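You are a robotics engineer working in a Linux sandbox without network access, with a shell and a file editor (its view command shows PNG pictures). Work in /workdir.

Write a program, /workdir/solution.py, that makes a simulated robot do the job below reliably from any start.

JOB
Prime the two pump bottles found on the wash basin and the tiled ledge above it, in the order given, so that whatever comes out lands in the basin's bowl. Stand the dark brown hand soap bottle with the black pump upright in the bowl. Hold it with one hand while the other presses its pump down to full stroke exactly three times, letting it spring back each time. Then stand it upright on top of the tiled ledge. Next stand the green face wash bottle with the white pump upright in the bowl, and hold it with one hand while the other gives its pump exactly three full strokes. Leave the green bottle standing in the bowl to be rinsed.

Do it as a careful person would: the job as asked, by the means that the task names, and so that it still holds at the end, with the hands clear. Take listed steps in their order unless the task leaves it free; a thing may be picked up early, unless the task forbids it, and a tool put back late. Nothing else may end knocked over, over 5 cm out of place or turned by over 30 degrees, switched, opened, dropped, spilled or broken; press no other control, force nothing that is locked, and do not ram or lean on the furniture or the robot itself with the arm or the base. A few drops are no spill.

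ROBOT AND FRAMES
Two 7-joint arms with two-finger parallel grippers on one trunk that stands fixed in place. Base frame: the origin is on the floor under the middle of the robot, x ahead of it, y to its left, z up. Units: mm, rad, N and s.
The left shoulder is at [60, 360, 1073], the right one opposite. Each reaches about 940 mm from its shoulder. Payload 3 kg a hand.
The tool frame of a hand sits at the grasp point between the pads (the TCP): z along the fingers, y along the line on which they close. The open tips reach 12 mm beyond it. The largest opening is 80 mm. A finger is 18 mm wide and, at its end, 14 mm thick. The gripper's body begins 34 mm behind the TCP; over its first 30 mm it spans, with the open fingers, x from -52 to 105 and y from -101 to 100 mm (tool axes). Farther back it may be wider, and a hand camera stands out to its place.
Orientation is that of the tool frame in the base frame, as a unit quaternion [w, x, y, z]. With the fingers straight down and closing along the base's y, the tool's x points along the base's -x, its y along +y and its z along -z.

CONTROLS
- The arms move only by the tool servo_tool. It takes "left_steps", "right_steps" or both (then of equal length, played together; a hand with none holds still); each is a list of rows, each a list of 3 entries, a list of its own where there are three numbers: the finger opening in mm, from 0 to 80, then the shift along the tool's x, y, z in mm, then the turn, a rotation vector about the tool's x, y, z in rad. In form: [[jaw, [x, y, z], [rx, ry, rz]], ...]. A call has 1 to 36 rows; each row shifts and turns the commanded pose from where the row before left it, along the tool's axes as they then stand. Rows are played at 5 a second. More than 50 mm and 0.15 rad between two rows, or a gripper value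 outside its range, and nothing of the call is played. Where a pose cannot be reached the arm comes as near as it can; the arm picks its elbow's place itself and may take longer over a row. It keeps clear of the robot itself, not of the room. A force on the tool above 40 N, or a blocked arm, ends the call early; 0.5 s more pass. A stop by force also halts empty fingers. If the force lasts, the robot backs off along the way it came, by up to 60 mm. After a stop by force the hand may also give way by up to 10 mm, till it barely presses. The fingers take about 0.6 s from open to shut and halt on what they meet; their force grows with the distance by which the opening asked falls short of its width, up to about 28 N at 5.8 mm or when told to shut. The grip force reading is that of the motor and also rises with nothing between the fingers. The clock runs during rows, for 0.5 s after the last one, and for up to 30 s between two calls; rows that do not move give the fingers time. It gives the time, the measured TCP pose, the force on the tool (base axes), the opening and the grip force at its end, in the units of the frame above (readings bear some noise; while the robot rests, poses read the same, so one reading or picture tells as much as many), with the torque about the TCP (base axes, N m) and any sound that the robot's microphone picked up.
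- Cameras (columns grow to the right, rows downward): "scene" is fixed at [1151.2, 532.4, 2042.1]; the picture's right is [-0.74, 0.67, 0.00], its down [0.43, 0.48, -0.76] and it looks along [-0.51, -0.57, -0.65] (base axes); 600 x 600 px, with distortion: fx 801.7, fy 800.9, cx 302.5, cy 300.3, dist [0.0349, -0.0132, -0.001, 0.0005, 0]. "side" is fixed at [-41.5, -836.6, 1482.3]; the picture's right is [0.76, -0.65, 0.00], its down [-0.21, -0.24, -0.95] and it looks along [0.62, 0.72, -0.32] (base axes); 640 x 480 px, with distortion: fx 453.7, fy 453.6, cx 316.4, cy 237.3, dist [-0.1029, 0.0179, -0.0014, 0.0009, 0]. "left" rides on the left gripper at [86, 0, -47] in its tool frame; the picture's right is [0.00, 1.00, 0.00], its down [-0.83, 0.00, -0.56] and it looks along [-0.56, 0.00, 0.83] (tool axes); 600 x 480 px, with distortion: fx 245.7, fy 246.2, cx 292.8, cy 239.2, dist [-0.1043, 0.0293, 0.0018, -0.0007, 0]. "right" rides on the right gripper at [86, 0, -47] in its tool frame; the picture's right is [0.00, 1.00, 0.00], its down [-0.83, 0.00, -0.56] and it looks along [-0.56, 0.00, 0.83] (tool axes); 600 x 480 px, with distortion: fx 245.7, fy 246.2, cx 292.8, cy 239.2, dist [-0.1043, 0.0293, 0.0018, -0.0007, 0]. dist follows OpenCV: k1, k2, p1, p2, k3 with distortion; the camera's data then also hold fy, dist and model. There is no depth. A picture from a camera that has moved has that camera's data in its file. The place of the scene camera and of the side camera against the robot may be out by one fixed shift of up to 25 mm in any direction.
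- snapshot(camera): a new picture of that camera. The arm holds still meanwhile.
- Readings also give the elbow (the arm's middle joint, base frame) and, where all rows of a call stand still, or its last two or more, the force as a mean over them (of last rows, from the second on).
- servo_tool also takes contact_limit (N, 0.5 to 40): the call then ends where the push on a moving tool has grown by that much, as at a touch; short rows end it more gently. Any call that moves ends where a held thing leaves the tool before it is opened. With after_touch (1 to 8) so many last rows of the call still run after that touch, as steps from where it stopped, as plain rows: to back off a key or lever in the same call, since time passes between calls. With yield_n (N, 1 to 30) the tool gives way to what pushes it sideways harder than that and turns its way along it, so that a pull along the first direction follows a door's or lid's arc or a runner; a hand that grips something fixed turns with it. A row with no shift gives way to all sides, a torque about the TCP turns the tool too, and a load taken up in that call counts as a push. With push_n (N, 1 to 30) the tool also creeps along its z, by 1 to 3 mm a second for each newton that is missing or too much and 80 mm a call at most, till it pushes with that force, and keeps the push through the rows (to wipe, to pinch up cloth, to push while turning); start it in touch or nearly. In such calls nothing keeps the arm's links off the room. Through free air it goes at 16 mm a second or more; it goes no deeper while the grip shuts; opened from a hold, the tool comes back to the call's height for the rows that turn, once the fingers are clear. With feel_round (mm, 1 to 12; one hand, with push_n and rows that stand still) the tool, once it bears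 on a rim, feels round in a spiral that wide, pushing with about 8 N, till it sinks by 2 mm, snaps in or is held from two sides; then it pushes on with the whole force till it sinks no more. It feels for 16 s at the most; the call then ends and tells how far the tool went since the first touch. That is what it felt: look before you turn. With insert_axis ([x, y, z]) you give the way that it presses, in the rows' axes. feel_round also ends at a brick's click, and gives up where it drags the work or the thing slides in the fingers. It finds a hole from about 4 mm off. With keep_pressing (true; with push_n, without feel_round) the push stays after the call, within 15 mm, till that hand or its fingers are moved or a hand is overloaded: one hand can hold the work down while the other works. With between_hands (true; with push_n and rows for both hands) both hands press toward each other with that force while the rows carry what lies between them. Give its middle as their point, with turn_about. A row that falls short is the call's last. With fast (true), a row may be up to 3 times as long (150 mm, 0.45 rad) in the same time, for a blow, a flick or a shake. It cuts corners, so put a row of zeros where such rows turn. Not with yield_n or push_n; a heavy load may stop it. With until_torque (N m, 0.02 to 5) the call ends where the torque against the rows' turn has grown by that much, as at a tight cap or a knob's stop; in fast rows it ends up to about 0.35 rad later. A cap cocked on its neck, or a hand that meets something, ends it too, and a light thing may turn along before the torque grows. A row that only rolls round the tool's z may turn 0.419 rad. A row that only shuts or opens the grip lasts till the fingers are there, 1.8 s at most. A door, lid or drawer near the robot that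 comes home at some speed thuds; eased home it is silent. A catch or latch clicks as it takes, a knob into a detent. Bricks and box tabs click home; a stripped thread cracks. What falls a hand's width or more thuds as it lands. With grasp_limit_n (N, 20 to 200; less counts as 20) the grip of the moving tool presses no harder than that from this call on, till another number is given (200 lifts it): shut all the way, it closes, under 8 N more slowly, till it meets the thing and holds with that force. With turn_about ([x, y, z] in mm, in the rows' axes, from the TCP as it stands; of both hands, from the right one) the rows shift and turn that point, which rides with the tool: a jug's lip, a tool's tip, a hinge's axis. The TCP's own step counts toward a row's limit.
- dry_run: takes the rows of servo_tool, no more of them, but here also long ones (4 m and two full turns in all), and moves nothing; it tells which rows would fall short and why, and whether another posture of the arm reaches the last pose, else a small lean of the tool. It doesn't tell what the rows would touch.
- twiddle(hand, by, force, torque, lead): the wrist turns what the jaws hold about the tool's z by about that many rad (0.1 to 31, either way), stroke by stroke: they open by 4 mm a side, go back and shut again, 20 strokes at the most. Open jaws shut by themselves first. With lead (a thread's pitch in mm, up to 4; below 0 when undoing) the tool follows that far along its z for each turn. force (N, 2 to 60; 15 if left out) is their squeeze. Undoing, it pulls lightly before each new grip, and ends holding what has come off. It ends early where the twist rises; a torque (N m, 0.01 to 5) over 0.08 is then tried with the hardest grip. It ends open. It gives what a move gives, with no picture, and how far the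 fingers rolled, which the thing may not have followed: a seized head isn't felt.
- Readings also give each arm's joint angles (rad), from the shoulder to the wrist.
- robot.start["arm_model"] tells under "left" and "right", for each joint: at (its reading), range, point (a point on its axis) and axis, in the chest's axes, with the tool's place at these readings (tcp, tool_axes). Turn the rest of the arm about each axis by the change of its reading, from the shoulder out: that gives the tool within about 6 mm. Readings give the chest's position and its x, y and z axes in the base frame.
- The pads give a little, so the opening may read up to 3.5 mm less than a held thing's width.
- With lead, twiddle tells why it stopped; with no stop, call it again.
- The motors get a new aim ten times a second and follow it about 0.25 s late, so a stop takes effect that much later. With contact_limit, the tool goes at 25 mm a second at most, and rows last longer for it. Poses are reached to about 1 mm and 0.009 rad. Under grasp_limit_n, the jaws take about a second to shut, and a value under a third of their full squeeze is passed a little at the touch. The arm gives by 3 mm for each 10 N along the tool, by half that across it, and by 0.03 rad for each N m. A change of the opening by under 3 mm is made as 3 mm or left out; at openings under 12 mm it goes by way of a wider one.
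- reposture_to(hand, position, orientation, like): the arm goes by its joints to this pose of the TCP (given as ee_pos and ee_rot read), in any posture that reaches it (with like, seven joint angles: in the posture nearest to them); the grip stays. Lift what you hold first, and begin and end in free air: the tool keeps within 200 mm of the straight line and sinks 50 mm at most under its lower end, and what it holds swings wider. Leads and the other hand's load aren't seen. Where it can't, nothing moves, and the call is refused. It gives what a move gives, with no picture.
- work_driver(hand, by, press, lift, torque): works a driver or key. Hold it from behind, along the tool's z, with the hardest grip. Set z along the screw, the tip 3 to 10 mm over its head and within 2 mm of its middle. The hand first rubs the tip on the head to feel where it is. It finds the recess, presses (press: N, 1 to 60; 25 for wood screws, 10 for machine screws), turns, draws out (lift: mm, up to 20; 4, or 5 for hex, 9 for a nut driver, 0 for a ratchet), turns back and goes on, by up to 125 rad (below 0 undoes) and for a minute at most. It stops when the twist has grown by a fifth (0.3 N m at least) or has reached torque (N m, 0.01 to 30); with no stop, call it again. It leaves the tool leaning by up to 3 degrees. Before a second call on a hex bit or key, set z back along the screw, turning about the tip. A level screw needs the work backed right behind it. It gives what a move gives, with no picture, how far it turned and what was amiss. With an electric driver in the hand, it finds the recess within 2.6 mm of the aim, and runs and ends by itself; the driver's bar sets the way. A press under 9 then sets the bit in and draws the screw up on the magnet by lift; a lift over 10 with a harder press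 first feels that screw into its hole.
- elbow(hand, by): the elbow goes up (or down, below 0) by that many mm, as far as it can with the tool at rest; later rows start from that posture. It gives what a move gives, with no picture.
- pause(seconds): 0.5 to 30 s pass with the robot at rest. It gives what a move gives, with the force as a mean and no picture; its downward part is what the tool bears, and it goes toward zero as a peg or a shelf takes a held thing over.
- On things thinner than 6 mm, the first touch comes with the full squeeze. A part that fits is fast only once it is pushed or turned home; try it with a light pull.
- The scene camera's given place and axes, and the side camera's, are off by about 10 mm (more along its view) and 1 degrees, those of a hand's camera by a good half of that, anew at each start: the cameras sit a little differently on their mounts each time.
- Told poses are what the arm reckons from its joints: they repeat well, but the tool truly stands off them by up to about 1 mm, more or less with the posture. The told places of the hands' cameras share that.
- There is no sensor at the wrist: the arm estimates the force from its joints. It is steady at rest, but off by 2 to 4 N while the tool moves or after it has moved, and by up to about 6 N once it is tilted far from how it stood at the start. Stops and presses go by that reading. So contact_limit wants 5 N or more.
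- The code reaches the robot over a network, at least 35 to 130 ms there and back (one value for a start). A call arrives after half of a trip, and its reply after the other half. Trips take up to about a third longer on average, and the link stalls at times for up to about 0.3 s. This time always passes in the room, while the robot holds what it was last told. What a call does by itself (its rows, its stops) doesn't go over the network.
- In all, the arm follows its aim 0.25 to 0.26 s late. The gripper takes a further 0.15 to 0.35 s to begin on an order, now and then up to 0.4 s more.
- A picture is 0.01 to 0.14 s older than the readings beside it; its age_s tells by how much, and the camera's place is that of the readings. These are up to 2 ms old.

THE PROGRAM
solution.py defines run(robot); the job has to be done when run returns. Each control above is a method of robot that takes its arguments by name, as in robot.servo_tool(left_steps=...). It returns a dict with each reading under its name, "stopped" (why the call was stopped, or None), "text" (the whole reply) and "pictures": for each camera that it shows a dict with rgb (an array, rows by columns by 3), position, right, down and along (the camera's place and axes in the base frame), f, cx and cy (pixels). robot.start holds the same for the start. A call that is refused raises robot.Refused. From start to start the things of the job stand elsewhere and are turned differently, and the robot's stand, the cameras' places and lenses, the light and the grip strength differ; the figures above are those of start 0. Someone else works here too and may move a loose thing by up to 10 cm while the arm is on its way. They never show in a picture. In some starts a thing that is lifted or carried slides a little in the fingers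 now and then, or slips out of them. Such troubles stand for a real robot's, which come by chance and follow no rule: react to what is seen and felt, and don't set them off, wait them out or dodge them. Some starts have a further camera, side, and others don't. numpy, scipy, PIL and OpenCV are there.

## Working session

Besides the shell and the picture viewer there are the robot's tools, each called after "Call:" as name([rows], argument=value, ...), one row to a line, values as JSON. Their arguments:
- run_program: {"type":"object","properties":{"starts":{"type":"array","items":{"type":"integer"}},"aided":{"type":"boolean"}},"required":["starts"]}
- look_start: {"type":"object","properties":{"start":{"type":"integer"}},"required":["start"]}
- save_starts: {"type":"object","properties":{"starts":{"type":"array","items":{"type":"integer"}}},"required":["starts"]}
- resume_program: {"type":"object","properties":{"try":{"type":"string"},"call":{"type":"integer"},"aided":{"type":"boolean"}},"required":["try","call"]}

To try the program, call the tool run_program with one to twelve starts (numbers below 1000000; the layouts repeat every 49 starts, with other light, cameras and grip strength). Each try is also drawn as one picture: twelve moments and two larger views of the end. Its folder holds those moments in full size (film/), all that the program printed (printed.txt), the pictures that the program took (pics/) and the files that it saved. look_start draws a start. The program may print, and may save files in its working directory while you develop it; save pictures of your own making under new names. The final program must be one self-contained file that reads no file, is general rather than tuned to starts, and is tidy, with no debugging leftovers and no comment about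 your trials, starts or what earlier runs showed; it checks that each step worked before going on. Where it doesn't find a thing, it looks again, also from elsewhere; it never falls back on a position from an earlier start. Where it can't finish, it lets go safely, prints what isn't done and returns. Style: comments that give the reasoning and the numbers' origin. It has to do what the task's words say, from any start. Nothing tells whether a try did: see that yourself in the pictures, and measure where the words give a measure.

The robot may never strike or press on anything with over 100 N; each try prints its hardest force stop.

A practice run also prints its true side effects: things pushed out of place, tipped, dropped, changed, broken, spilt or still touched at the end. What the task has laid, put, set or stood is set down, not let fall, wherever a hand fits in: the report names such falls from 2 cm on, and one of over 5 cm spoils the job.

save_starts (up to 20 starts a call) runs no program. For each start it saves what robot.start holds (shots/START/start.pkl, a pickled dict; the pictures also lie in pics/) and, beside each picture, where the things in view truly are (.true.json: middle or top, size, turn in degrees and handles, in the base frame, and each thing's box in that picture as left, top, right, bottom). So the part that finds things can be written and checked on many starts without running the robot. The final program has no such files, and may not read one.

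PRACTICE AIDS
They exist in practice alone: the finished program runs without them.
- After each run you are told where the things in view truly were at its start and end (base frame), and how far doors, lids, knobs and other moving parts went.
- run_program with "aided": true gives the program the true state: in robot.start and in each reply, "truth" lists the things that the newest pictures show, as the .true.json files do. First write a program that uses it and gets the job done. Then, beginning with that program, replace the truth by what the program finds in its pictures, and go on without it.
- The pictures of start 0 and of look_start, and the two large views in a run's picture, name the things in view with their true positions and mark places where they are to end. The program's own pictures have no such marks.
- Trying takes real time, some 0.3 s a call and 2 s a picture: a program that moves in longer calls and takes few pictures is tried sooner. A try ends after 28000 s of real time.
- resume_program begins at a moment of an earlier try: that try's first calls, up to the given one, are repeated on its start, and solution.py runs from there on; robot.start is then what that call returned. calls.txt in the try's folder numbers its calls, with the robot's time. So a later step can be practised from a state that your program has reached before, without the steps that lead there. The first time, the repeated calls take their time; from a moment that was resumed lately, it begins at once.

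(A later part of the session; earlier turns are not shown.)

```bash
cd /workdir && cat src/6_job* && cat dev/exp/rel9_body.py dev/exp/head.py dev/exp/wedge.py
```

```text
# ------------------------------------------------------------------ the job

class Job:
    """Works in rounds: park the arms, see where the bottles stand, make the next move or the strokes."""

    STROKES = 3
    ROUNDS = 20         # five do the job; the rest are for setbacks
    FULL_PUSH = 30.0    # N; a pump takes 25 N at most, and the arm stops itself at 40 N
    GIVE = 0.3          # mm by which the arm gives for each N along the tool

    def __init__(self, robot):
        self.arms = Arms(robot)
        self.eyes = Eyes(self.arms)
        self.bottles = the_bottles()
        self.plan, self.rng = None, np.random.default_rng(0)
        self.way_out = {hand: [] for hand in HANDS}     # poses that lead back to free air
        self.strokes = {bottle: 0 for bottle in self.bottles}
        self.unseen = list(self.bottles)

    def others(self, bottle):
        return [other for other in self.bottles if other is not bottle]

    # Going there and back.

    def travel(self, hand, way, obstacles, then=()):
        """Go through free air, checking after every two legs that the rest, and what follows then, still fits."""
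        for i in range(0, len(way), 2):
            self.arms.glide(hand, way[i:i + 2], step=TRAVEL_STEP)
            rest = way[i + 2:] + list(then)
            if rest and not self.plan.arm_fits(hand, rest, obstacles):
                raise Setback(f"the {hand} arm strays from the posture that was foreseen")

    def go_to_stage(self, hand, visit, bottles, then=()):
        self.arms.jaw[hand] = float(visit.jaw)
        self.travel(hand, list(visit.way[:-2]), self.plan.around(hand, bottles), [*visit.way[-2:], *then])
        print('  stage', hand, 'off %.2f' % np.abs(self.arms.joints(hand) - visit.track[sum(Planner.TRAVEL)]).max(), 'merit %.0f' % visit.merit)  # DEV

    def park(self, hand):
        way, self.way_out[hand] = self.way_out[hand], []
        if way:
            self.arms.glide(hand, way)
        self.arms.jaw[hand] = 80.0
        obstacles = self.plan.around(hand, self.bottles)
        for _ in range(4):
            if np.abs(self.arms.joints(hand) - PARKED).max() < 0.35:
                return
            way = self.plan.homeward(hand, obstacles)
            if way is None: print('  no way home', hand, self.arms.joints(hand))  # DEV
            if way is not None:
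                self.travel(hand, way, obstacles)
        if norm(self.arms.tool(hand)[:3, 3] - tool_pose(hand, PARKED)[:3, 3]) > 50:
            raise Setback(f"the {hand} arm finds no way back")

    def park_both(self):
        """An arm that can't get out yet may be able to once the other has."""
        try:
            self.park("left")
        finally:
            self.park("right")

    # Looking.

    def learn_room(self, views):
        """Fit the room to the views and, if that works, look for the bottles in them afresh."""
        if not self.eyes.find_room(views):
            return False
        self.plan = Planner(self.eyes.room, self.arms.joints, self.rng)
        for bottle in self.bottles:
            bottle.pose, bottle.seen_by = None, []
            self.eyes.find(bottle, views[:len(self.eyes.first_views)])
        return True

    def look_around(self):
        """The first pictures are good enough to park by; those from the parking places make the fit exact."""
        views = self.eyes.first_views
        if self.learn_room(views):
            self.park_both()
        else:
            # The arms start in free air, and the parking places lie over the robot itself.
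            for hand in HANDS:
                self.arms.glide(hand, [shifted(self.arms.tool(hand), 80 * UP), tool_pose(hand, PARKED)])
        if not self.learn_room(views + self.eyes.views()) and self.plan is None:
            raise GiveUp("the wash basin wasn't found")

    def survey(self):
        """Find the bottles with the arms parked, and any that is missing from other places as well."""
        views = self.eyes.views()
        self.unseen = [bottle for bottle in self.bottles if not self.eyes.find(bottle, views)]
        for hand in 2 * HANDS:
            lookout = self.unseen and self.plan.lookout(hand)
            if lookout:
                self.go_to_stage(hand, lookout, [])
                near = self.eyes.views(hand)
                self.unseen = [bottle for bottle in self.unseen
                               if not (self.eyes.find(bottle, near + views) or self.eyes.find(bottle, near))]
                self.park(hand)

    # Taking hold and carrying.

    def take_hold(self, hand, visit, bottle, width, then=()):
        """Bring the open hand round the bottle, looking on the way, and shut it.  Returns the aim's correction."""
        arms, eyes, planned, target = self.arms, self.eyes, bottle.pose, visit.way[-1]
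        gone = Setback(f"the {bottle.name} bottle isn't as it seemed from afar")
        self.go_to_stage(hand, visit, self.others(bottle), then)
        if eyes.follow(bottle, eyes.views(hand, *sorted(set(bottle.seen_by) - set(HANDS)))) is False:
            raise gone
        self.way_out[hand] = [visit.way[-3]]
        # At the second stop the fingertips are level with the near side of the collar.
        for short in (STAND_OFF, 28):
            arms.glide(hand, [backed(target, short)])
            seen = eyes.follow(bottle, eyes.views(hand))
            self.way_out[hand] = [backed(target, STAND_OFF), visit.way[-3]]
            shift = apply(bottle.pose, bottle.middle) - apply(planned, bottle.middle)
            target = shifted(visit.way[-1], shift)
            # More than the far view's errors means that the bottle was moved, and the plan no longer holds.
            if not (seen and norm(shift) < 12 and norm(turn_between(planned, bottle.pose)) < rad(17)
                    and self.plan.grip_fits(hand, target, visit.jaw, self.bottles)):
                raise gone
        arms.glide(hand, [target], step=8)
        arms.set_jaw(hand, 0)
        print('  grip', hand, visit.jaw, arms.opening(hand), arms.readings[hand + '_grasp_force'], arms.readings[hand + '_wrist_force'], shift)  # DEV
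        # The pads give by up to 3.5 mm.
        if not width - 4 < arms.opening(hand) < width + 4:
            arms.set_jaw(hand, visit.jaw)
            raise Setback(f"the fingers missed the {bottle.name} bottle")
        return shift

    def stands(self, hand):
        """Whether the held bottle bears on something: 2.5 mm of the arm's give are a push of some 13 N."""
        before = self.arms.tool(hand)
        self.arms.try_glide(hand, [shifted(before, -2.5 * UP)] * 6)
        print('  stands? sank %.1f' % (before[2, 3] - self.arms.tool(hand)[2, 3]), self.arms.lift_force(hand))  # DEV
        return before[2, 3] - self.arms.tool(hand)[2, 3] < 1.2

    def set_down(self, bottle, transfer, end, held):
        """Lower the bottle till it stands and let go; held is the opening with which it was taken.

        A bottle that has slid stands sooner than at the tool pose end.  The force is an estimate,
        off by up to 6 N, so a touch counts from 8 N, and an early one is tried with a push, unless
        the pads are on the pump's head, which that would work.
        """
        arms, hand, jaw = self.arms, transfer.hand, transfer.visit.jaw
        arms.glide(hand, [shifted(end, LIFT * UP)], step=8)
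        # A finger (18 mm) only just fits between collar and nozzle (20 mm).  Once it has slipped in there
        # the bottle leans as the finger does, and stays hooked on it unless the finger is made level.
        hooked = transfer.grip.catch and arms.opening(hand) < held - 3
        if hooked:
            end = self.plan.levelled(hand, shifted(end, NECK * UP), jaw, self.others(bottle))
            print('  hooked; levelled to', DESC(self.plan.room, end))  # DEV
            arms.glide(hand, [shifted(end, (LIFT - NECK) * UP)], step=8)
        for _ in range(6):
            touched = arms.try_glide(hand, [shifted(end, -15 * UP)], step=2.5, contact_limit=8)
            early = arms.tool(hand)[2, 3] - end[2, 3] > 4
            print('  down', touched and touched[:20], '%.1f' % (arms.tool(hand)[2, 3] - end[2, 3]), arms.opening(hand))  # DEV
            if not (touched and arms.holds(hand)):
                break
            if not early or arms.opening(hand) < held - 2 or self.stands(hand):
                if early:
                    # The nozzle may have come to lie on a finger, which has to sink away before it moves far.
                    arms.set_jaw(hand, min(jaw, held + 10))
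                    arms.try_glide(hand, [end], step=4, contact_limit=12)
                    print('  sunk', '%.1f' % (arms.tool(hand)[2, 3] - end[2, 3]))  # DEV
                arms.set_jaw(hand, jaw)
                if hooked:
                    arms.glide(hand, [backed(arms.tool(hand), STAND_OFF / 2)], step=4)
                return
        raise Setback("the bottle wasn't felt to stand")

    def put_back(self, bottle, transfer, way, start, held):
        """After a mishap, stand the bottle where it came from or, failing that, on what is straight below."""
        arms, hand = self.arms, transfer.hand
        try:
            if arms.holds(hand):
                arms.glide(hand, way, step=12)
                return self.set_down(bottle, transfer, start, held)
        except Setback:
            if arms.holds(hand):
                arms.try_glide(hand, [shifted(arms.tool(hand), (BOWL_Z - LEDGE_Z - 100) * UP)], step=4, contact_limit=8)
                arms.set_jaw(hand, 80)
        # The bottle is loose somewhere under the fingers, so they leave it upward.
        above = shifted(arms.tool(hand), 20 * UP)
        self.way_out[hand] = [above, backed(above, STAND_OFF)]

    def move(self, bottle, transfer):
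        arms, hand = self.arms, transfer.hand
        shift = self.take_hold(hand, transfer.visit, bottle, transfer.grip.width, transfer.carry + transfer.away)
        start, held, (lift, via, over, end) = arms.tool(hand), arms.opening(hand), transfer.carry
        way_back = [shifted(lift, shift)]
        try:
            arms.glide(hand, way_back, step=8)
            print('  lifted', arms.opening(hand))  # DEV
            # The pump's head is 3 mm slimmer than the collar, and a shoulder tapers.
            if abs(arms.opening(hand) - held) > 2:
                raise Setback(f"the {bottle.name} bottle slid in the fingers")
            for T in (via, over):
                arms.glide(hand, [T], step=16)
                way_back.insert(0, T)
                print('  leg', arms.opening(hand), end='')  # DEV
            self.set_down(bottle, transfer, end, held)
        except Setback:
            bottle.seen_by = []     # it may end anywhere, so the next survey searches for it afresh
            self.put_back(bottle, transfer, way_back, start, held)
            raise
        place = end @ inv(transfer.grip.tool)
        bottle.pose = pose(rot(2, heading(end @ inv(start) @ bottle.pose)), place[:3, 3])
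        self.way_out[hand] = transfer.away[1:]
        arms.glide(hand, transfer.away[:1], step=12)
        if not self.eyes.follow(bottle, self.eyes.views(hand)):
            raise Setback(f"the {bottle.name} bottle doesn't stand where it was put")

    def bring(self, bottle, places, merits):
        """Stand the bottle at one of the places or, failing that, where it is easier to take."""
        others = self.others(bottle)
        transfer = self.plan.transfer(bottle, places, merits, others)
        if transfer is None:
            print('  SPARE')  # DEV
            transfer = self.plan.transfer(bottle, *self.plan.spare_places(bottle, others), others)
        if transfer is None:
            raise Setback(f"no way was found to take the {bottle.name} bottle")
        print('-- move', bottle.name, transfer.hand, 'm%.0f' % transfer.merit, DESC(self.plan.room, transfer.visit.way[-1]), DESC(self.plan.room, transfer.carry[-1]), self.arms.readings['t'])  # DEV
        self.move(bottle, transfer)

    # Pumping.

    def stroke(self, hand, bottom):
        """Press the pump to its stop, which the tool should meet at the pose bottom, and let it spring back.

        The stop is reached when the tool sinks no more though it is told to, or pushes harder than
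        any pump resists.  The steps are small enough to stay under the arm's force limit; the jolt
        of meeting the stop may trip that limit all the same, which is a third sign of it.
        """
        arms, free, full = self.arms, self.arms.lift_force(hand), False
        try:
            # The pump's spring takes some 15 N, for which the arm gives by about 4 mm.
            overloaded = arms.try_glide(hand, [shifted(bottom, -4 * UP)], step=3)
            height = arms.tool(hand)[2, 3] - bottom[2, 3]
            while not (full or overloaded) and height > -5:
                step = np.clip(self.GIVE * (self.FULL_PUSH + 2 - (arms.lift_force(hand) - free)), 1, 2.5)
                overloaded = arms.try_glide(hand, [shifted(arms.tool(hand), -step * UP)], step=2)
                last, height = height, arms.tool(hand)[2, 3] - bottom[2, 3]
                push = arms.lift_force(hand) - free
                print('    push %.1f %.1f' % (push, height), overloaded or '', end='')  # DEV
                full = push > self.FULL_PUSH or (push > 15 and last - height < step / 6)
            print()  # DEV
        finally:
            arms.try_glide(hand, [shifted(bottom, (Bottle.STROKE + 8 + self.GIVE * self.FULL_PUSH) * UP)], step=4)
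            arms.call("pause", seconds=1)
        # From a stop by force the arm gives way by some 4 mm before its height is read.
        return bool(full or overloaded) and -5 < height < (9 if overloaded else 5)

    def prime(self, bottle, priming):
        arms, holder, presser = self.arms, priming.hand, OTHER[priming.hand]
        print('-- prime', holder, 'm%.0f' % priming.merit, DESC(self.plan.room, priming.hold.way[-1]), DESC(self.plan.room, priming.press.way[-1]), self.arms.readings['t'])  # DEV
        shift = self.take_hold(holder, priming.hold, bottle, 2 * bottle.collar[2])
        try:
            stage, above, bottom = priming.press.way[-3:]
            bottom = shifted(bottom, shift)
            self.go_to_stage(presser, priming.press, self.others(bottle))
            self.way_out[presser] = [above, stage]
            arms.glide(presser, [above])
            arms.glide(presser, [shifted(bottom, (Bottle.STROKE + 8) * UP)], step=8)
            while not self.primed(bottle):
                if not arms.holds(holder):
                    raise Setback(f"the {bottle.name} bottle is no longer held")
                if not self.stroke(presser, bottom):
                    raise Setback("the pump wasn't felt to reach its stop")
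                self.strokes[bottle] += 1
        finally:
            try:
                self.park(presser)
            finally:
                arms.set_jaw(holder, priming.hold.jaw)

    # The steps.

    def where(self, bottle):
        """Where the bottle stands, in the room frame; nan if it lies, or wasn't seen in the last survey."""
        if bottle in self.unseen or lies(bottle.pose):
            return np.full(3, np.nan)
        return apply(inv(self.plan.room), bottle.pose[:3, 3])

    def primed(self, bottle):
        return self.strokes[bottle] == self.STROKES

    def in_bowl(self, bottle):
        return abs(self.where(bottle)[2] - BOWL_Z) < 10

    def on_ledge(self, bottle):
        u, _, z = self.where(bottle)
        return abs(z - LEDGE_Z) < 10 and u > WALL_U + bottle.half_axes[0]

    def to_bowl(self, bottle):
        self.bring(bottle, *self.plan.bowl_places(bottle, self.others(bottle)))

    def to_ledge(self, bottle):
        self.bring(bottle, *self.plan.ledge_places(self.others(bottle)))

    def to_primed(self, bottle):
        """Prime the bottle if it stands with its nozzle over the bowl's floor, within both hands' reach."""
        u, v, _ = self.where(bottle)
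        # The flat floor reaches to 100 and 150 mm, and the nozzle's tip is some 40 mm off the axis.
        ready = self.in_bowl(bottle) and abs(u) < 65 and abs(v) < 115
        primings = self.plan.primings(bottle, bottle.pose, self.others(bottle)) if ready else []
        if primings:
            self.prime(bottle, primings[0])
        else:
            self.to_bowl(bottle)

    def undone(self):
        """What is still to do, in its order: the bottle, the move that gets on with it, and its name."""
        soap, wash = self.bottles
        steps = [(soap, self.primed, self.to_primed, "prime the hand soap in the bowl"),
                 (soap, self.on_ledge, self.to_ledge, "stand the hand soap on the ledge"),
                 (wash, self.primed, self.to_primed, "prime the face wash in the bowl"),
                 (wash, self.in_bowl, self.to_bowl, "leave the face wash standing in the bowl")]
        return [(bottle, move, name) for bottle, done, move, name in steps if not done(bottle)]

    def do(self):
        for _ in range(self.ROUNDS):
            try:
                if self.plan is None:
                    self.look_around()
                self.park_both()
                self.survey()
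                if not self.undone():
                    return
                bottle, move, _ = self.undone()[0]
                if bottle in self.unseen:
                    raise GiveUp(f"the {bottle.name} bottle isn't seen anywhere")
                move(bottle)
            except Setback as setback:
                print(f"Setback: {setback}")
        raise GiveUp("there were too many setbacks")


def run(robot):
    job = Job(robot)
    try:
        job.do()
    except GiveUp as reason:
        # Every move ends with open fingers, whatever befalls it, so only the arms are left to clear.
        print(f"Giving up: {reason}.")
        if job.plan is not None:
            with suppress(Setback):
                job.park_both()
    for _, _, name in job.undone():
        print(f"Not done: {name}.")
def run(robot):
    h = [h for h in ('left', 'right') if 15 < robot.start[h + '_opening'] < 35][0]
    x = X(robot, h); R = x.R(); fwd = R[:, 2] * (1, 1, 0); fwd /= np.linalg.norm(fwd); side = np.cross((0, 0, 1), fwd)
    F = np.c_[fwd, side, (0, 0, 1)]; p0 = np.array(robot.start[h + '_ee_pos'])
    def say(tag, r):
        th = {t['name']: t for t in r.get('truth', [])}; p = np.array(x.last[h + '_ee_pos']); out = []
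        for n in ('hand soap', 'face wash'):
            b, q = th.get(n + ' bottle'), th.get(n + ' pump')
            if b and np.linalg.norm(b['centre'] - p0) < 220 and tag == 'pic':
                out += [(b['centre'] - p0) @ F, 'tilt', b.get('tilt'), 'pump', q and q.get('now')]
        print(tag[:4], (p - p0) @ F, 'o', x.last[h + '_opening'], 'Fz', x.last[h + '_wrist_force'][2], *out, 'STOP' if r.get('stopped') else '')
    x.say = say
    def pic():
        r = robot.snapshot(camera=h); x.log.append(('snapshot', {'camera': h}, dict(r), dict(x.last))); say('pic', r)
    def level(to):
        R = x.R(); a = np.arcsin(-R[2, 2]) - np.radians(to); v = R.T @ (-side) * a; n = int(abs(a) / 0.05) + 1
        r = robot.servo_tool(**{h + '_steps': [[x.jaw, [0, 0, 0], (v / n).tolist()]] * n}); x.last.update(r); say('level', r)
    x.go((0, 0, -55), 22, contact_limit=8); z0 = p0[2] - 40
    z = lambda: x.last[h + '_ee_pos'][2]
    sink = lambda d=0: x.go((0, 0, z0 - d - z()), 7, contact_limit=12)['stopped']
    x.open(38); sink()
    x.open(58); sink(DEEP); pic()
    for mm in FWD:
        if z() > z0 + 8:
            x.go((0, 0, mm), 5, tool=True, contact_limit=8)
            sink(DEEP); pic()
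    x.go(side * SIDE, 4, contact_limit=8)
    x.go((0, 0, -45), 8, tool=True); pic()
    x.go((0, 0, -55), 8, tool=True); pic()
    x.save()
import numpy as np, pickle
from scipy.spatial.transform import Rotation
np.set_printoptions(precision=1,suppress=True)
class X:
    def __init__(s,robot,h): s.r=robot;s.h=h;s.last=dict(robot.start);s.log=[];s.jaw=0
    def R(s):
        w,x,y,z=s.last[s.h+'_ee_rot'];return Rotation.from_quat([x,y,z,w]).as_matrix()
    def say(s,tag,r): print(tag,r.get('t'),r[s.h+'_ee_pos'],'F',r[s.h+'_wrist_force'],r.get(s.h+'_mean force'),'T',r[s.h+'_wrist_torque'],'o',r[s.h+'_opening'],(r['stopped'] or '')[:60])
    def go(s,d=(0,0,0),n=1,tool=False,**k):
        d=np.array(d,float)/n
        if not tool: d=s.R().T@d
        r=s.r.servo_tool(**{s.h+'_steps':[[s.jaw,d.tolist(),[0,0,0]]]*n},**k);s.last.update(r);s.log.append(('servo',k,dict(r)));s.say(str(d*n),r);return r
    def open(s,j): s.jaw=j;s.go(n=6)
    def pic(s,c=None):
        r=s.r.snapshot(camera=c or s.h);s.log.append(('snapshot',{'camera':c or s.h},dict(r)));print('pic',len(s.log))
    def save(s): pickle.dump((s.r.start,s.log),open('log.pkl','wb'))

# ---- experiment: provoke the hooked state by taking the bottle at its neck, then test the release
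WHICH, TRIALS, NEW, TILTS = 0, 6, True, (20,)
_grips0 = grips_on
_want = [20]
def grips_on(bottle):
    g = _grips0(bottle)
    if lies(bottle.pose): return g
    tilt = np.degrees(np.arcsin(-g.tool[:, 2, 2]))
    return g._replace(merit=g.merit + 60 * (g.catch & (np.abs(tilt - _want[0]) < 1)))
def _truth(job, hand, bottle, tag, ref):
    for cam in (hand, 'scene'):
        r = job.arms.call('snapshot', camera=cam)
        th = {t['name']: t for t in r.get('truth', [])}
        b, q = th.get(bottle.name + ' bottle'), th.get(bottle.name + ' pump')
        if b: break
    T = job.arms.tool(hand); f = unit(T[:3, 2] * (1, 1, 0)); F = np.c_[f, np.cross(UP, f), UP]
    _b.print('   ', len(_LOG), tag, 'o', job.arms.opening(hand), 'ft %.0f' % np.degrees(np.arcsin(-T[2, 2])), b and ((b['centre'] - ref) @ F, b.get('tilt'), q and q.get('now')))
def _run0(robot):
    job = Job(robot); job.look_around(); arms = job.arms
    bottle = job.bottles[WHICH]
    for trial in range(TRIALS):
        _want[0] = TILTS[trial % len(TILTS)]
        try:
            job.park_both(); job.survey()
            if job.unseen: _b.print('unseen'); return
            others = job.others(bottle)
            to_bowl = not job.in_bowl(bottle)
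            if to_bowl:
                u, v, a = combos([-40, 0], [-60, 0, 60], rad(np.arange(0, 360, 10)))
                places = job.plan.room @ pose(rot(2, a), np.c_[u, v, np.full(len(u), BOWL_Z)]); merits = np.zeros(len(u))
            else: places, merits = job.plan.ledge_places(others)
            tr = job.plan.transfer(bottle, places, merits, others)
            if tr is None: _b.print('no transfer'); return
            hand = tr.hand
            _b.print('trial', trial, hand, 'catch', tr.grip.catch, 'jaw', tr.visit.jaw, DESC(job.plan.room, tr.carry[-1]))
            if not tr.grip.catch or abs(np.degrees(np.arcsin(-tr.grip.tool[2, 2])) - 25) > 16:
                job.move(bottle, tr); continue
            shift = job.take_hold(hand, tr.visit, bottle, tr.grip.width, tr.carry + tr.away)
            held, (lift, via, over, end) = arms.opening(hand), tr.carry
            T0 = shifted(arms.tool(hand), 17 * UP)
            L = job.plan.levelled(hand, T0, 40, others); L = between(L, T0, 9)[0]
            arms.set_jaw(hand, 40); arms.glide(hand, [shifted(L, -12 * UP), L], step=6); arms.set_jaw(hand, 0)
            o = arms.opening(hand)
            arms.glide(hand, [shifted(L, 20 * UP), shifted(lift, shift)], step=5)
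            _b.print('    neck', DESC(job.plan.room, L), o, arms.opening(hand))
            for T in (via, over): arms.glide(hand, [T], step=16)
            ref = (end @ inv(tr.grip.tool))[:3, 3] + (69, 66)[WHICH] * UP
            _truth(job, hand, bottle, 'over', ref)
            if not NEW: tr = tr._replace(grip=tr.grip._replace(catch=False))
            bottle.seen_by = []
            job.set_down(bottle, tr, end, held)
            _truth(job, hand, bottle, 'let go', ref)
            job.way_out[hand] = tr.away[1:]
            arms.glide(hand, tr.away[:1], step=12)
            _truth(job, hand, bottle, 'away', ref)
        except Setback as e:
            _b.print('Setback', e); arms.set_jaw(hand, 80)
            above = shifted(arms.tool(hand), 20 * UP); job.way_out[hand] = [above, backed(above, STAND_OFF)]
```

```bash
cd /workdir && cat src/3_plan.py src/4_arms.py
```

```text
# ----------------------------------------------------------------- planning
# Every move is a chain of straight lines made by servo_tool, whose joints follow() foresees;
# reposture_to is not used, since it picks its way itself and doesn't see the room.  A visit
# goes from the parking place to a "stage" in free air, on to a stand-off and straight to its
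# target.  Many ways are drawn at random, and ranked by a merit that is mainly clearance in mm.

PAD_MIDDLE = 3.0        # the pads reach from 6 mm behind the TCP to 12 mm beyond it
STAND_OFF = 85.0        # from here the hand's camera sees the whole bottle before the grip
LEAST_GAP = 3.0         # about the error of a place found from near by
FREE_AIR = 30.0         # least clearance on the way between parking place and stage
SLIDE = 26.0            # a collar that slides out of the pads goes this far till the pump's head catches
NECK = 20.0             # or this far, if a finger under the nozzle catches it and slips in above the collar
LIFT = 40.0             # a bottle is lifted this high first, and lowered by touch from this height
# An idle arm is folded back over its own shoulder, fingers down, the wrist's joints in mid-range.
PARKED = np.array([0, -0.9, 0, 1.9, 0, 2.14, -0.8])

Grips = namedtuple("Grips", "tool jaw width catch merit")
Visits = namedtuple("Visits", "index way track jaw merit")
Transfer = namedtuple("Transfer", "hand visit grip carry away merit")
Priming = namedtuple("Priming", "hand hold press bearing merit")


def aimed(bearing, tilt, roll):
    """Tool axes with level jaws, pointing along bearing and tilt below the level.

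    With roll 0 the hand's camera is underneath, with roll pi it is on top.
    """
    return rot(2, bearing) @ rot(1, np.pi / 2 + tilt) @ rot(2, roll)


def collar_grips(bottle, bearing, tilt, roll):
    """Tool poses, in the bottle frame, with the pads just above the collar's middle and clear of the shoulder."""
    low, high, _ = bottle.collar
    return backed(pose(aimed(bearing, tilt, roll), ((low + high) / 2 + 2.5) * UP), PAD_MIDDLE)


def subset(table, which):
    return type(table)(*(column[which] for column in table))


def grips_on(bottle):
    """Ways to take the bottle, as tool poses in the bottle frame, that touch nothing else of it.

    The collar is best: it is round and slim, and the bottle hangs upright from it; best of all
    with one finger under the nozzle, which catches it if it slides.  Where the nozzle is in the
    way, the body is taken, an oval one across its flat sides.  A fallen bottle is taken from above
    by its body, near enough to its weight not to swivel.
    """
    (long, short), (low, high, neck) = bottle.half_axes, bottle.collar
    around, middle = rad(np.arange(0, 360, 10)), (low + high) / 2
    flat = around if long == short else bottle.long_axis + rad([-8, 0, 8, 172, 180, 188])
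    kinds = [  # bearings, height of the pads, how far they stay short of the axis, opening, width, merit
        (around, middle + 2.5, 0, 58, 2 * neck, 6), (around, middle + 2.5, 0, 38, 2 * neck, 0),
        (flat, bottle.shoulder - 8, 3, 80, 2 * short, 0)]
    if lies(bottle.pose):
        down = np.arctan2(-bottle.pose[2, 1], -bottle.pose[2, 0]) + rad(np.arange(-24, 25, 8))
        kinds = [(down, bottle.shoulder - below, 3, 80, 2 * long, 0) for below in (8, 18)]
    parts = []
    for bearings, height, short_by, jaw, width, merit in kinds:
        bearing, tilt, roll = combos(bearings, rad(np.arange(0, 51, 10)), [0, np.pi])
        tool = backed(pose(aimed(bearing, tilt, roll), height * UP), PAD_MIDDLE + short_by)
        gap = np.minimum.reduce(
            [ball_gap(moved(backed(tool, mm), hand_balls(jaw)), bottle.balls) for mm in (0, 12, 24, 36)]
            + [ball_gap(moved(tool, hand_balls(width)), bottle.pump_balls)])
        same, catch = np.ones(len(tool)), (height > low) & (np.abs(np.sin(bearing)) > 0.85)
        kind = Grips(tool, jaw * same, width * same, catch, merit + 16 * catch + 1.5 * np.minimum(gap, 8) - 4 * tilt)
        parts.append(subset(kind, gap > LEAST_GAP))
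    return Grips(*map(np.concatenate, zip(*parts)))


def by_jaw(measure, T, jaws):
    """measure(poses, jaw) for poses that each have an opening of their own."""
    gaps = np.empty(len(T))
    for jaw in np.unique(jaws):
        gaps[jaws == jaw] = measure(T[jaws == jaw], jaw)
    return gaps


def best_of_each(group, merit, count):
    """Indices of the count highest merits within each group."""
    order = np.lexsort((-merit, group))
    rank = np.arange(len(order)) - np.searchsorted(group[order], group[order])
    return order[rank < count]


def posture_merit(arm_gap, room):
    return np.minimum(arm_gap, 45) / 4 + 20 * np.minimum(room, 0.55)


class Planner:
    """Plans in a room of known pose, from the arms' joints as they stand."""

    TRAVEL = (4,) * 6       # steps checked on each leg of the way to a stage,
    INWARD = (4, 5)         # and from there to the stand-off and to the target

    def __init__(self, room, joints, rng):
        self.room, self.joints, self.rng = room, joints, rng
        self.empty = Obstacles(room)

    def among(self, bottles):
        return self.empty.plus(*(moved(b.pose, b.balls) for b in bottles if b.pose is not None))

    def around(self, hand, bottles):
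        """Obstacles for a hand: the room, these bottles and the other arm."""
        return self.among(bottles).plus(robot_balls(OTHER[hand], self.joints(OTHER[hand]), 80)[0])

    def stages(self, T):
        """A pose in free air near each T: higher, and farther from the wall."""
        away = self.rng.uniform((-90, -30, 30), (-10, 30, 110), (len(T), 3))
        return shifted(T, away @ self.room[:3, :3].T)

    def travels(self, hand, guides, bend=0.35):
        """Ways that take the tool where it would go if the joints went to the guides on bent lines.

        The arm will end in another posture than its guide, but its wrist turns the right way round.
        """
        start, share = self.joints(hand), np.linspace(0, 1, len(self.TRAVEL) + 1)[1:, None, None]
        bends = self.rng.normal(0, bend, guides.shape) * self.rng.uniform(0, 2, (len(guides), 1))
        return [frames(hand, q)[:, 8] for q in start + share * (guides - start) + np.sin(np.pi * share) * bends]

    def guides(self, hand, T, count):
        """Up to count postures for each pose T, the nearer to the present one the likelier."""
        Q, index = postures(hand, T, self.rng, samples=10)
        keep = best_of_each(index, self.rng.uniform(0, 2, len(Q)) - norm(Q - self.joints(hand), axis=1), count)
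        return Q[keep], index[keep]

    @staticmethod
    def along(measure, track):
        return measure(track.reshape(-1, *track.shape[2:])).reshape(track.shape[:2])

    def homeward(self, hand, obstacles):
        """A clear way to the parking place or, failing that, a part of the way there; else None."""
        start = self.joints(hand)
        for part in (1, 0.5, 0.2):
            guides = start + part * (PARKED - start) + self.rng.normal(0, 0.3, (700, 7)) * (part < 1)
            way = self.travels(hand, guides, bend=0.5 * part)
            track, room = follow(hand, start, way, self.TRAVEL)
            off = norm(track[:, -1] - PARKED, axis=1)
            able = np.nonzero(room > min(JOINT_ROOM, joint_room(start) - 0.02))[0]
            able = able[np.argsort(off[able])[:300]]
            if not len(able):
                continue
            gaps = self.along(lambda q: obstacles.whole_gap(hand, q, 80), track[able])
            # Out of a tight spot the clearance has to grow only step by step.
            spare = (gaps - np.minimum(gaps[:, :1] - 3 + 3 * np.arange(gaps.shape[1]), FREE_AIR))[:, 1:].min(1)
            merit = np.minimum(spare, 25) - 30 * off[able] + 20 * np.minimum(room[able], 0.55)
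            best = np.argmax(np.where(spare > 0, merit, -np.inf))
            if spare[best] > 0:
                return [T[able[best]] for T in way]
        return None

    def arm_fits(self, hand, way, obstacles):
        """Whether the arm, from its joints as they stand, can follow the way and stays clear."""
        counts = [int(span(a, b) / 25) + 1 for a, b in zip([tool_pose(hand, self.joints(hand))] + way, way)]
        track, room = follow(hand, self.joints(hand), [T[None] for T in way], counts)
        return room[0] > 0.03 and obstacles.arm_gap(hand, track[0, 1:]).min() > 0

    def grip_fits(self, hand, T, jaw, bottles):
        """Whether the open hand stays clear on the last of its way in to the pose T."""
        way_in = np.array([backed(T, mm) for mm in (0, 12, 24, 36)])
        return self.around(hand, bottles).hand_gap(way_in, jaw).min() > 0

    def levelled(self, hand, T, jaw, bottles):
        """The tool pose T with its fingers as nearly level as fits, on the way down to it and out of it."""
        tilt, obstacles = np.arcsin(-T[2, 2]), self.around(hand, bottles)
        for rise in np.arange(tilt - rad(2), 0, -rad(4)):
            level = T @ pose(rot(1, np.sign(T[2, 0]) * rise))
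            way = [shifted(level, (LIFT - NECK) * UP), shifted(level, -3 * UP), backed(level, STAND_OFF / 2)]
            if obstacles.hand_gap(np.array(way), jaw).min() > LEAST_GAP and self.arm_fits(hand, way, obstacles):
                return level
        return T

    def inner_gaps(self, hand, track, jaws, obstacles, target):
        """Least gaps of hand and arm along tracks (n, steps, 7) from a stage to a target.

        The target's own balls count only up to the stand-off: grips_on has seen to the rest.
        """
        n, steps = track.shape[:2]
        tools = frames(hand, track.reshape(-1, 7))[:, 8].reshape(n, steps, 4, 4)
        outer, with_target = self.INWARD[0] + 1, obstacles.plus(target)
        hand_gap = np.c_[
            self.along(lambda T: by_jaw(with_target.hand_gap, T, np.repeat(jaws, outer)), tools[:, :outer]),
            self.along(lambda T: by_jaw(obstacles.hand_gap, T, np.repeat(jaws, steps - outer)), tools[:, outer:])]
        return hand_gap.min(1), self.along(lambda q: with_target.arm_gap(hand, q), track).min(1)

    def visits(self, hand, T, near, jaws, obstacles, target, count, tries=1500):
        """Up to count ways to each of the poses T, by way of a stage and of near.

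        Each has the index of its pose, its own poses (n, 8, 4, 4), its joints, opening and merit.
        """
        able = np.nonzero(np.minimum(by_jaw(obstacles.hand_gap, T, jaws),
                                     by_jaw(obstacles.hand_gap, near, jaws)) > LEAST_GAP)[0]
        index = np.repeat(able, int(np.clip(tries / 3 / max(len(able), 1), 1, 6)))
        stages, with_target = self.stages(near[index]), obstacles.plus(target)
        staged = with_target.hand_gap(stages, 80) > FREE_AIR
        guides, which = self.guides(hand, stages[staged], 3)
        index = index[staged][which]
        way = self.travels(hand, guides) + [near[index], T[index]]
        track, room = follow(hand, self.joints(hand), way, self.TRAVEL + self.INWARD)
        way, at_stage = np.stack(way, 1), sum(self.TRAVEL)

        # The cheap tests come first.
        keep = np.nonzero(room > JOINT_ROOM)[0]
        gap = with_target.arm_gap(hand, track[keep, -1])
        keep, merit = keep[gap > LEAST_GAP], posture_merit(gap, room[keep])[gap > LEAST_GAP]
        keep = keep[best_of_each(index[keep], merit, 3 * count)]
        hand_gap, arm_gap = self.inner_gaps(hand, track[keep, at_stage:], jaws[index[keep]], obstacles, target)
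        clear = np.minimum(hand_gap, arm_gap) > LEAST_GAP
        keep, merit = keep[clear], (2 * np.minimum(hand_gap, 14) + posture_merit(arm_gap, room[keep]))[clear]
        gap = self.along(lambda q: with_target.whole_gap(hand, q, 80), track[keep, 1:at_stage + 1]).min(1)
        keep, merit = keep[gap > FREE_AIR], (merit + np.minimum(gap, 60) / 6)[gap > FREE_AIR]
        best = best_of_each(index[keep], merit, count)
        keep = keep[best]
        return Visits(index[keep], way[keep], track[keep], jaws[index[keep]], merit[best])

    def lookout(self, hand):
        """A way to some pose in front of the ledge from which the hand's camera overlooks the basin, or None.

        It keeps off the whole ledge and deck, since a bottle may stand anywhere there.
        """
        u, v, z = np.c_[combos([385], np.arange(-480, 400, 70), [LEDGE_Z + 75]),
                        combos([230], np.arange(-280, 281, 70), [DECK_Z + 80])]
        anywhere = moved(self.room, np.c_[u, v, z, np.full(len(u), 115)])
        v, bearing, tilt = self.rng.uniform((-200, -0.5, 0.1), (200, 0.5, 0.8), (30, 3)).T
        T = self.room @ pose(aimed(bearing, tilt, np.pi), np.outer(v, (0, 1, 0)) + (60, 0, 1330))
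        visits = self.visits(hand, T, T, np.full(len(T), 80), self.around(hand, []), anywhere, 1)
        return subset(visits, 0) if len(visits.index) else None

    def primings(self, bottle, at, others, any_nozzle=False):
        """Ways to hold the bottle, standing at pose at, with one hand and press it with the other.

        The nozzle has to point away from the holding hand, so that the squirt falls in the bowl.
        With any_nozzle, the bottle may still be turned to suit.  The best comes first.
        """
        bearing, tilt, roll = combos(rad(np.arange(0, 360, 20) if any_nozzle else np.arange(-80, 81, 10)),
                                     rad([10, 20, 30]), [0, np.pi])
        holds = at @ collar_grips(bottle, bearing, tilt, roll)
        aside = np.zeros(len(holds)) if any_nozzle else np.abs(bearing)
        # The shut fingertips press, upright or leaning; their lowest edge is rounded by 4 mm.
        turn, lean, roll = combos(rad(np.arange(0, 360, 30)), rad([90, 72, 55]), [0, np.pi])
        R = aimed(turn, lean, roll)
        edge = np.c_[-5 * np.sign(np.round(R[:, 2, 0], 3)), np.zeros(len(R)), np.full(len(R), 8)]
        presses = at @ pose(R, (bottle.top + 4 - bottle.STROKE) * UP - np.einsum("nij,nj->ni", R, edge))
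        target, found = moved(at, bottle.body_balls if any_nozzle else bottle.balls), []
        tries = 500 if any_nozzle else 1500
        for hand in HANDS:
            other = OTHER[hand]
            hold = self.visits(hand, holds, backed(holds, STAND_OFF), np.full(len(holds), 58),
                               self.around(hand, others), target, 2, tries)
            if not len(hold.index):
                continue
            press = self.visits(other, presses, shifted(presses, 60 * UP), np.zeros(len(presses)),
                                self.among(others), target, 3, tries)
            if not len(press.index):
                continue
            down, above = (robot_balls(other, press.track[:, step], 0) for step in (-1, -1 - self.INWARD[1]))
            for i, held in enumerate(robot_balls(hand, hold.track[:, -1], 2 * bottle.collar[2])):
                # The two pairs of fingers are near each other by design, and are left out.
                gap = np.minimum.reduce([ball_gap(down[:, :-16], held), ball_gap(down[:, -16:], held[:-16]),
                                         ball_gap(above, held)])
                merit = press.merit + 12 * lean[press.index] + 1.2 * np.minimum(gap, 28)
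                for j in np.argsort(-np.where(gap > 12, merit, -np.inf))[:min(6, np.sum(gap > 12))]:
                    if ball_gap(robot_balls(other, press.track[j, :sum(self.TRAVEL) + 1], 0), held).min() > FREE_AIR:
                        h = hold.index[i]
                        found.append(Priming(hand, subset(hold, i), subset(press, j), heading(at) + bearing[h],
                                             hold.merit[i] + merit[j] - 8 * tilt[h] - 5 * aside[h]))
                        break
        return sorted(found, key=lambda priming: -priming.merit)

    def bowl_places(self, bottle, others):
        """Bottle poses in the bowl from which it can be primed, and their merits.

        The spots lie beside the drain, and so far inside the flat floor (200 x 300 mm) that
        the nozzle's tip is over it whichever way it points.
        """
        places, merits, nozzles = [], [], rad(np.arange(0, 360, 10))
        for u, v in ((-40, 0), (-30, -55), (-30, 55), (10, -80), (10, 80)):
            at = self.room @ pose(p=(u, v, BOWL_Z))
            ways = self.primings(bottle, at, others, any_nozzle=True)
            if ways:
                aside = np.abs(wrap(nozzles[:, None] - [way.bearing for way in ways]))
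                merit = np.where(aside < rad(55), [way.merit for way in ways] - 5 * aside, -np.inf).max(1)
                places.append(pose(rot(2, nozzles), at[:3, 3])[np.isfinite(merit)])
                merits.append(merit[np.isfinite(merit)])
        if not places:
            raise Setback("no way was found for both hands into the bowl")
        return np.concatenate(places), np.concatenate(merits)

    def ledge_places(self, others):
        """Bottle poses on the ledge's free stretch, well in from its edge and away from other bottles."""
        u, v, nozzle = combos([345, 360], np.arange(-300, 241, 20), rad(np.arange(0, 360, 10)))
        places = self.room @ pose(rot(2, nozzle), np.c_[u, v, np.full(len(u), LEDGE_Z)])
        # Half a gripper, 100 mm, and a nozzle have to fit in beside the bottle that is taken next;
        # up to 100 mm more are welcome, since someone may shift that bottle meanwhile.
        apart = np.full(len(u), 300.0)
        for other in others:
            if other.pose is not None:
                apart = np.minimum(apart, norm(places[:, :3, 3] - other.pose[:3, 3], axis=1))
        # A bottle that hangs askew comes to stand up to 30 mm off, so the row farther from the edge
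        # is the better one, but not in front of the things at the ledge's right end.
        merits = np.interp(apart, (130, 200, 300), (0, 23, 33)) + 6 * ((u > 350) == (v > -190))
        return places[apart > 130], merits[apart > 130]

    def spare_places(self, bottle, others):
        """Bottle poses on the level where it stands, from which it can be taken with slanting fingers.

        Only such a grip reaches down into the bowl.  A bottle that is hemmed in, or whose nozzle is
        in the way of that, is first stood here; if the whole turn can't be had, a part of it helps.
        A fallen bottle may be stood on any level.
        """
        spots = ([(345, v, LEDGE_Z) for v in (-240, -120, 0, 120, 240)]
                 + [(215, v, DECK_Z) for v in (-230, -190, -150, 150)] + [(-30, v, BOWL_Z) for v in (-80, 0, 80)])
        nozzles = rad(np.arange(0, 360, 10))
        bearing, tilt, roll = combos(nozzles, rad([20, 30]), [0, np.pi])
        places, merits = [], []
        for spot in [spot for spot in spots if lies(bottle.pose) or abs(spot[2] - bottle.pose[2, 3]) < 10]:
            at = pose(p=apply(self.room, spot))
            T, merit = at @ collar_grips(bottle, bearing, tilt, roll), np.full(len(nozzles), -100.0)
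            for hand in HANDS:
                visits = self.visits(hand, T, backed(T, STAND_OFF), np.full(len(T), 58), self.around(hand, others),
                                     moved(at, bottle.body_balls), 1, 500)
                # The fingers pass a nozzle that is up to 90 degrees off their own direction.
                beyond = np.maximum(np.abs(wrap(nozzles[:, None] - bearing[visits.index])) - rad(90), 0)
                merit = np.maximum(merit, (visits.merit / 2 - 12 * (beyond > 0) - 30 * beyond).max(1, initial=-100))
            turned_there = pose(rot(2, nozzles), at[:3, 3])
            changed = [span(bottle.pose, place) > 70 for place in turned_there]     # less would hardly help
            places.append(turned_there[changed])
            merits.append(merit[changed])
        return np.concatenate(places), np.concatenate(merits)

    def carry_ways(self, start, end):
        """Random ways between bottle poses: lift, off the ledge or deck, over the place, down."""
        n, rng, to_room = len(end), self.rng, inv(self.room)
        (u, v, z), b = (to_room @ start)[:3, 3], (to_room @ end)[:, :3, 3]
        # The lift leans away from the wall, but only towards the middle of the deck or ledge, and a little
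        # to either side, to get away from the tap.  A fallen bottle needs room for its foot to swing down.
        outward, rise = np.clip(u - (360 if z > DECK_Z + 50 else 225), 0, 12), LIFT + 60 * lies(start)
        lift = np.outer(rng.uniform(-16, 16, n), (0, 1, 0)) + (u - outward, v, z + rise)
        over = b + np.outer(LIFT + np.where(b[:, 2] > DECK_Z + 50, 5, rng.uniform(5, 120, n)), UP)
        high, low = np.where(lift[:, 2:] > over[:, 2:], lift, over), np.where(lift[:, 2:] > over[:, 2:], over, lift)
        via = high + rng.uniform(0, 1, (n, 1)) * (low - high) * (1, 1, 0)
        via += rng.uniform((-60, -50, 0), (0, 50, 30), (n, 3))
        via[:, 0] = np.minimum(via[:, 0], rng.uniform(80, 220, n))
        part_turn = Rotation.from_rotvec(turn_between(start, end) * rng.uniform(0, 1, (n, 1))).as_matrix()
        return [pose(start[:3, :3], apply(self.room, lift)), pose(part_turn @ start[:3, :3], apply(self.room, via)),
                pose(end[:, :3, :3], apply(self.room, over)), end]

    def draw(self, merits, count, floor):
        """Random indices, those of better merit more often, but none less than floor as often as the best."""
        weights = np.exp((merits - merits.max()) / 8) + floor
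        return self.rng.choice(len(merits), count, p=weights / weights.sum())

    def transfer(self, bottle, places, place_merits, others, tries=3000):
        """The best way found to take the bottle and stand it at one of the places, or None."""
        grips, best, place_merits = grips_on(bottle), None, place_merits - place_merits.max()
        T, target = bottle.pose @ grips.tool, moved(bottle.pose, bottle.balls)
        for hand in HANDS:
            obstacles = self.around(hand, others)
            visits = self.visits(hand, T, backed(T, STAND_OFF), grips.jaw, obstacles, target, 2, 2500)
            if not len(visits.index):
                continue
            # Pair grips with places at random; poor places too, since the good ones may be out of reach.
            g, merit = visits.index, visits.merit + grips.merit[visits.index]
            i, j = self.draw(merit, 4 * tries, floor=0), self.draw(place_merits, 4 * tries, floor=0.1)
            end = places[j] @ grips.tool[g[i]]
            wrist = apply(end, [(0, 0, -207)])[:, 0] * (1, 1 if hand == "right" else -1, 1)
            turn = norm(turn_between(bottle.pose, places[j]), axis=1)
            # The wrist reaches 790 mm with the elbow still bent; near half a turn its sense would be unsure.
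            keep = np.nonzero((norm(wrist - SHOULDER, axis=1) < 790) & (turn < 2.6))[0][:2 * tries]
            keep = keep[by_jaw(obstacles.hand_gap, end[keep], visits.jaw[i[keep]]) > 8][:tries]
            if not len(keep):
                continue
            i, j, turn = i[keep], j[keep], turn[keep]
            tool, jaws = grips.tool[g[i]], visits.jaw[i]
            carry = [B @ tool for B in self.carry_ways(bottle.pose, places[j])]
            away = [backed(carry[-1], STAND_OFF), self.stages(backed(carry[-1], STAND_OFF))]
            steps = (2, 12, 12, 4)
            joints, room = follow(hand, visits.track[i, -1], carry + away, steps + self.INWARD[::-1])
            score = merit[i] + place_merits[j] + 20 * np.minimum(room, 0.55) - 3 * turn
            for k in [k for k in np.argsort(-score) if room[k] > JOINT_ROOM][:400]:
                # What the checks below add is at most 24 for the hand and load and 11 for the arm.
                if best is not None and score[k] + 35 < best.merit + 2:
                    break
                held, free = joints[k, :sum(steps) + 1], joints[k, sum(steps):]
                load = moved(inv(tool[k]), np.r_[bottle.balls, bottle.body_balls - (0, 0, SLIDE, 0)])
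                tools = frames(hand, held)[:, 8]
                gap = min(obstacles.hand_gap(tools, grips.width[g[i[k]]]).min(),
                          obstacles.gap(moved(tools[steps[0]:-steps[-1]], load)).min())
                if gap < LEAST_GAP:
                    continue
                placed = moved(places[j[k]], bottle.balls)
                hand_gap, arm_gap = self.inner_gaps(hand, free[None, ::-1], jaws[k:k + 1], obstacles, placed)
                gap, arm_gap = min(gap, hand_gap[0]), min(arm_gap[0], obstacles.arm_gap(hand, held, load).min())
                total = score[k] + 1.2 * min(gap, 20) + min(arm_gap, 45) / 4
                if (min(gap, arm_gap) > LEAST_GAP and (best is None or total > best.merit)
                        and obstacles.plus(placed).whole_gap(hand, free[-1], 80)[0] > FREE_AIR):
                    best = Transfer(hand, subset(visits, i[k]), subset(grips, g[i[k]]),
                                    [T[k] for T in carry], [T[k] for T in away], total)
        return best

# ------------------------------------------------------------------- moving

TRAVEL_STEP = 32.0      # mm to a row in free air: 160 mm and 0.64 rad a second


class Arms:
    """The robot's controls, and the readings that they gave last."""

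    def __init__(self, robot):
        self.robot, self.readings = robot, dict(robot.start)
        self.jaw = {hand: 80.0 for hand in HANDS}

    def call(self, name, **arguments):
        try:
            reply = getattr(self.robot, name)(**arguments)
        except self.robot.Refused as refusal:
            raise Setback(f"{name} was refused: {refusal}") from None
        self.readings.update(reply)
        return reply

    def joints(self, hand):
        return np.array(self.readings[hand + "_joint angles"], float)

    def tool(self, hand):
        w, x, y, z = self.readings[hand + "_ee_rot"]
        return pose(Rotation.from_quat([x, y, z, w]).as_matrix(), self.readings[hand + "_ee_pos"])

    def opening(self, hand):
        return self.readings[hand + "_opening"]

    def holds(self, hand):
        return self.jaw[hand] == 0 and self.opening(hand) > 3

    def lift_force(self, hand):
        """Upward force on the tool."""
        return self.readings[hand + "_wrist_force"][2]

    def picture(self, camera):
        return self.call("snapshot", camera=camera)["pictures"][camera]

    def play(self, hand, steps, **limits):
        """Play pose steps, each in the tool's own axes; returns why that was stopped, or None."""
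        rows = [[self.jaw[hand], step[:3, 3].tolist(), Rotation.from_matrix(step[:3, :3]).as_rotvec().tolist()]
                for step in steps]
        for i in range(0, len(rows), 36):
            stopped = self.call("servo_tool", **{hand + "_steps": rows[i:i + 36]}, **limits)["stopped"]
            if stopped:
                return stopped
        return None

    def set_jaw(self, hand, jaw):
        """The fingers need up to 0.75 s to begin and 0.6 s to move: six rows and the call's half second."""
        self.jaw[hand] = float(jaw)
        self.play(hand, [pose()] * 6)

    def try_glide(self, hand, way, step=20.0, **limits):
        """Go in straight lines through the poses, step mm (or step / 250 rad) to a row."""
        poses = [self.tool(hand)]
        for goal in way:
            poses += between(poses[-1], goal, int(span(poses[-1], goal) / step) + 1)
        return self.play(hand, [inv(a) @ b for a, b in zip(poses, poses[1:])], **limits)

    def glide(self, hand, way, step=20.0, **limits):
        """As try_glide, but the last pose has to be reached."""
        stopped = self.try_glide(hand, way, step, **limits)
        miss = norm(self.tool(hand)[:3, 3] - way[-1][:3, 3])
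        if stopped or miss > 12:
            raise Setback(f"the {hand} hand stayed {miss:.0f} mm short: {stopped}")
```

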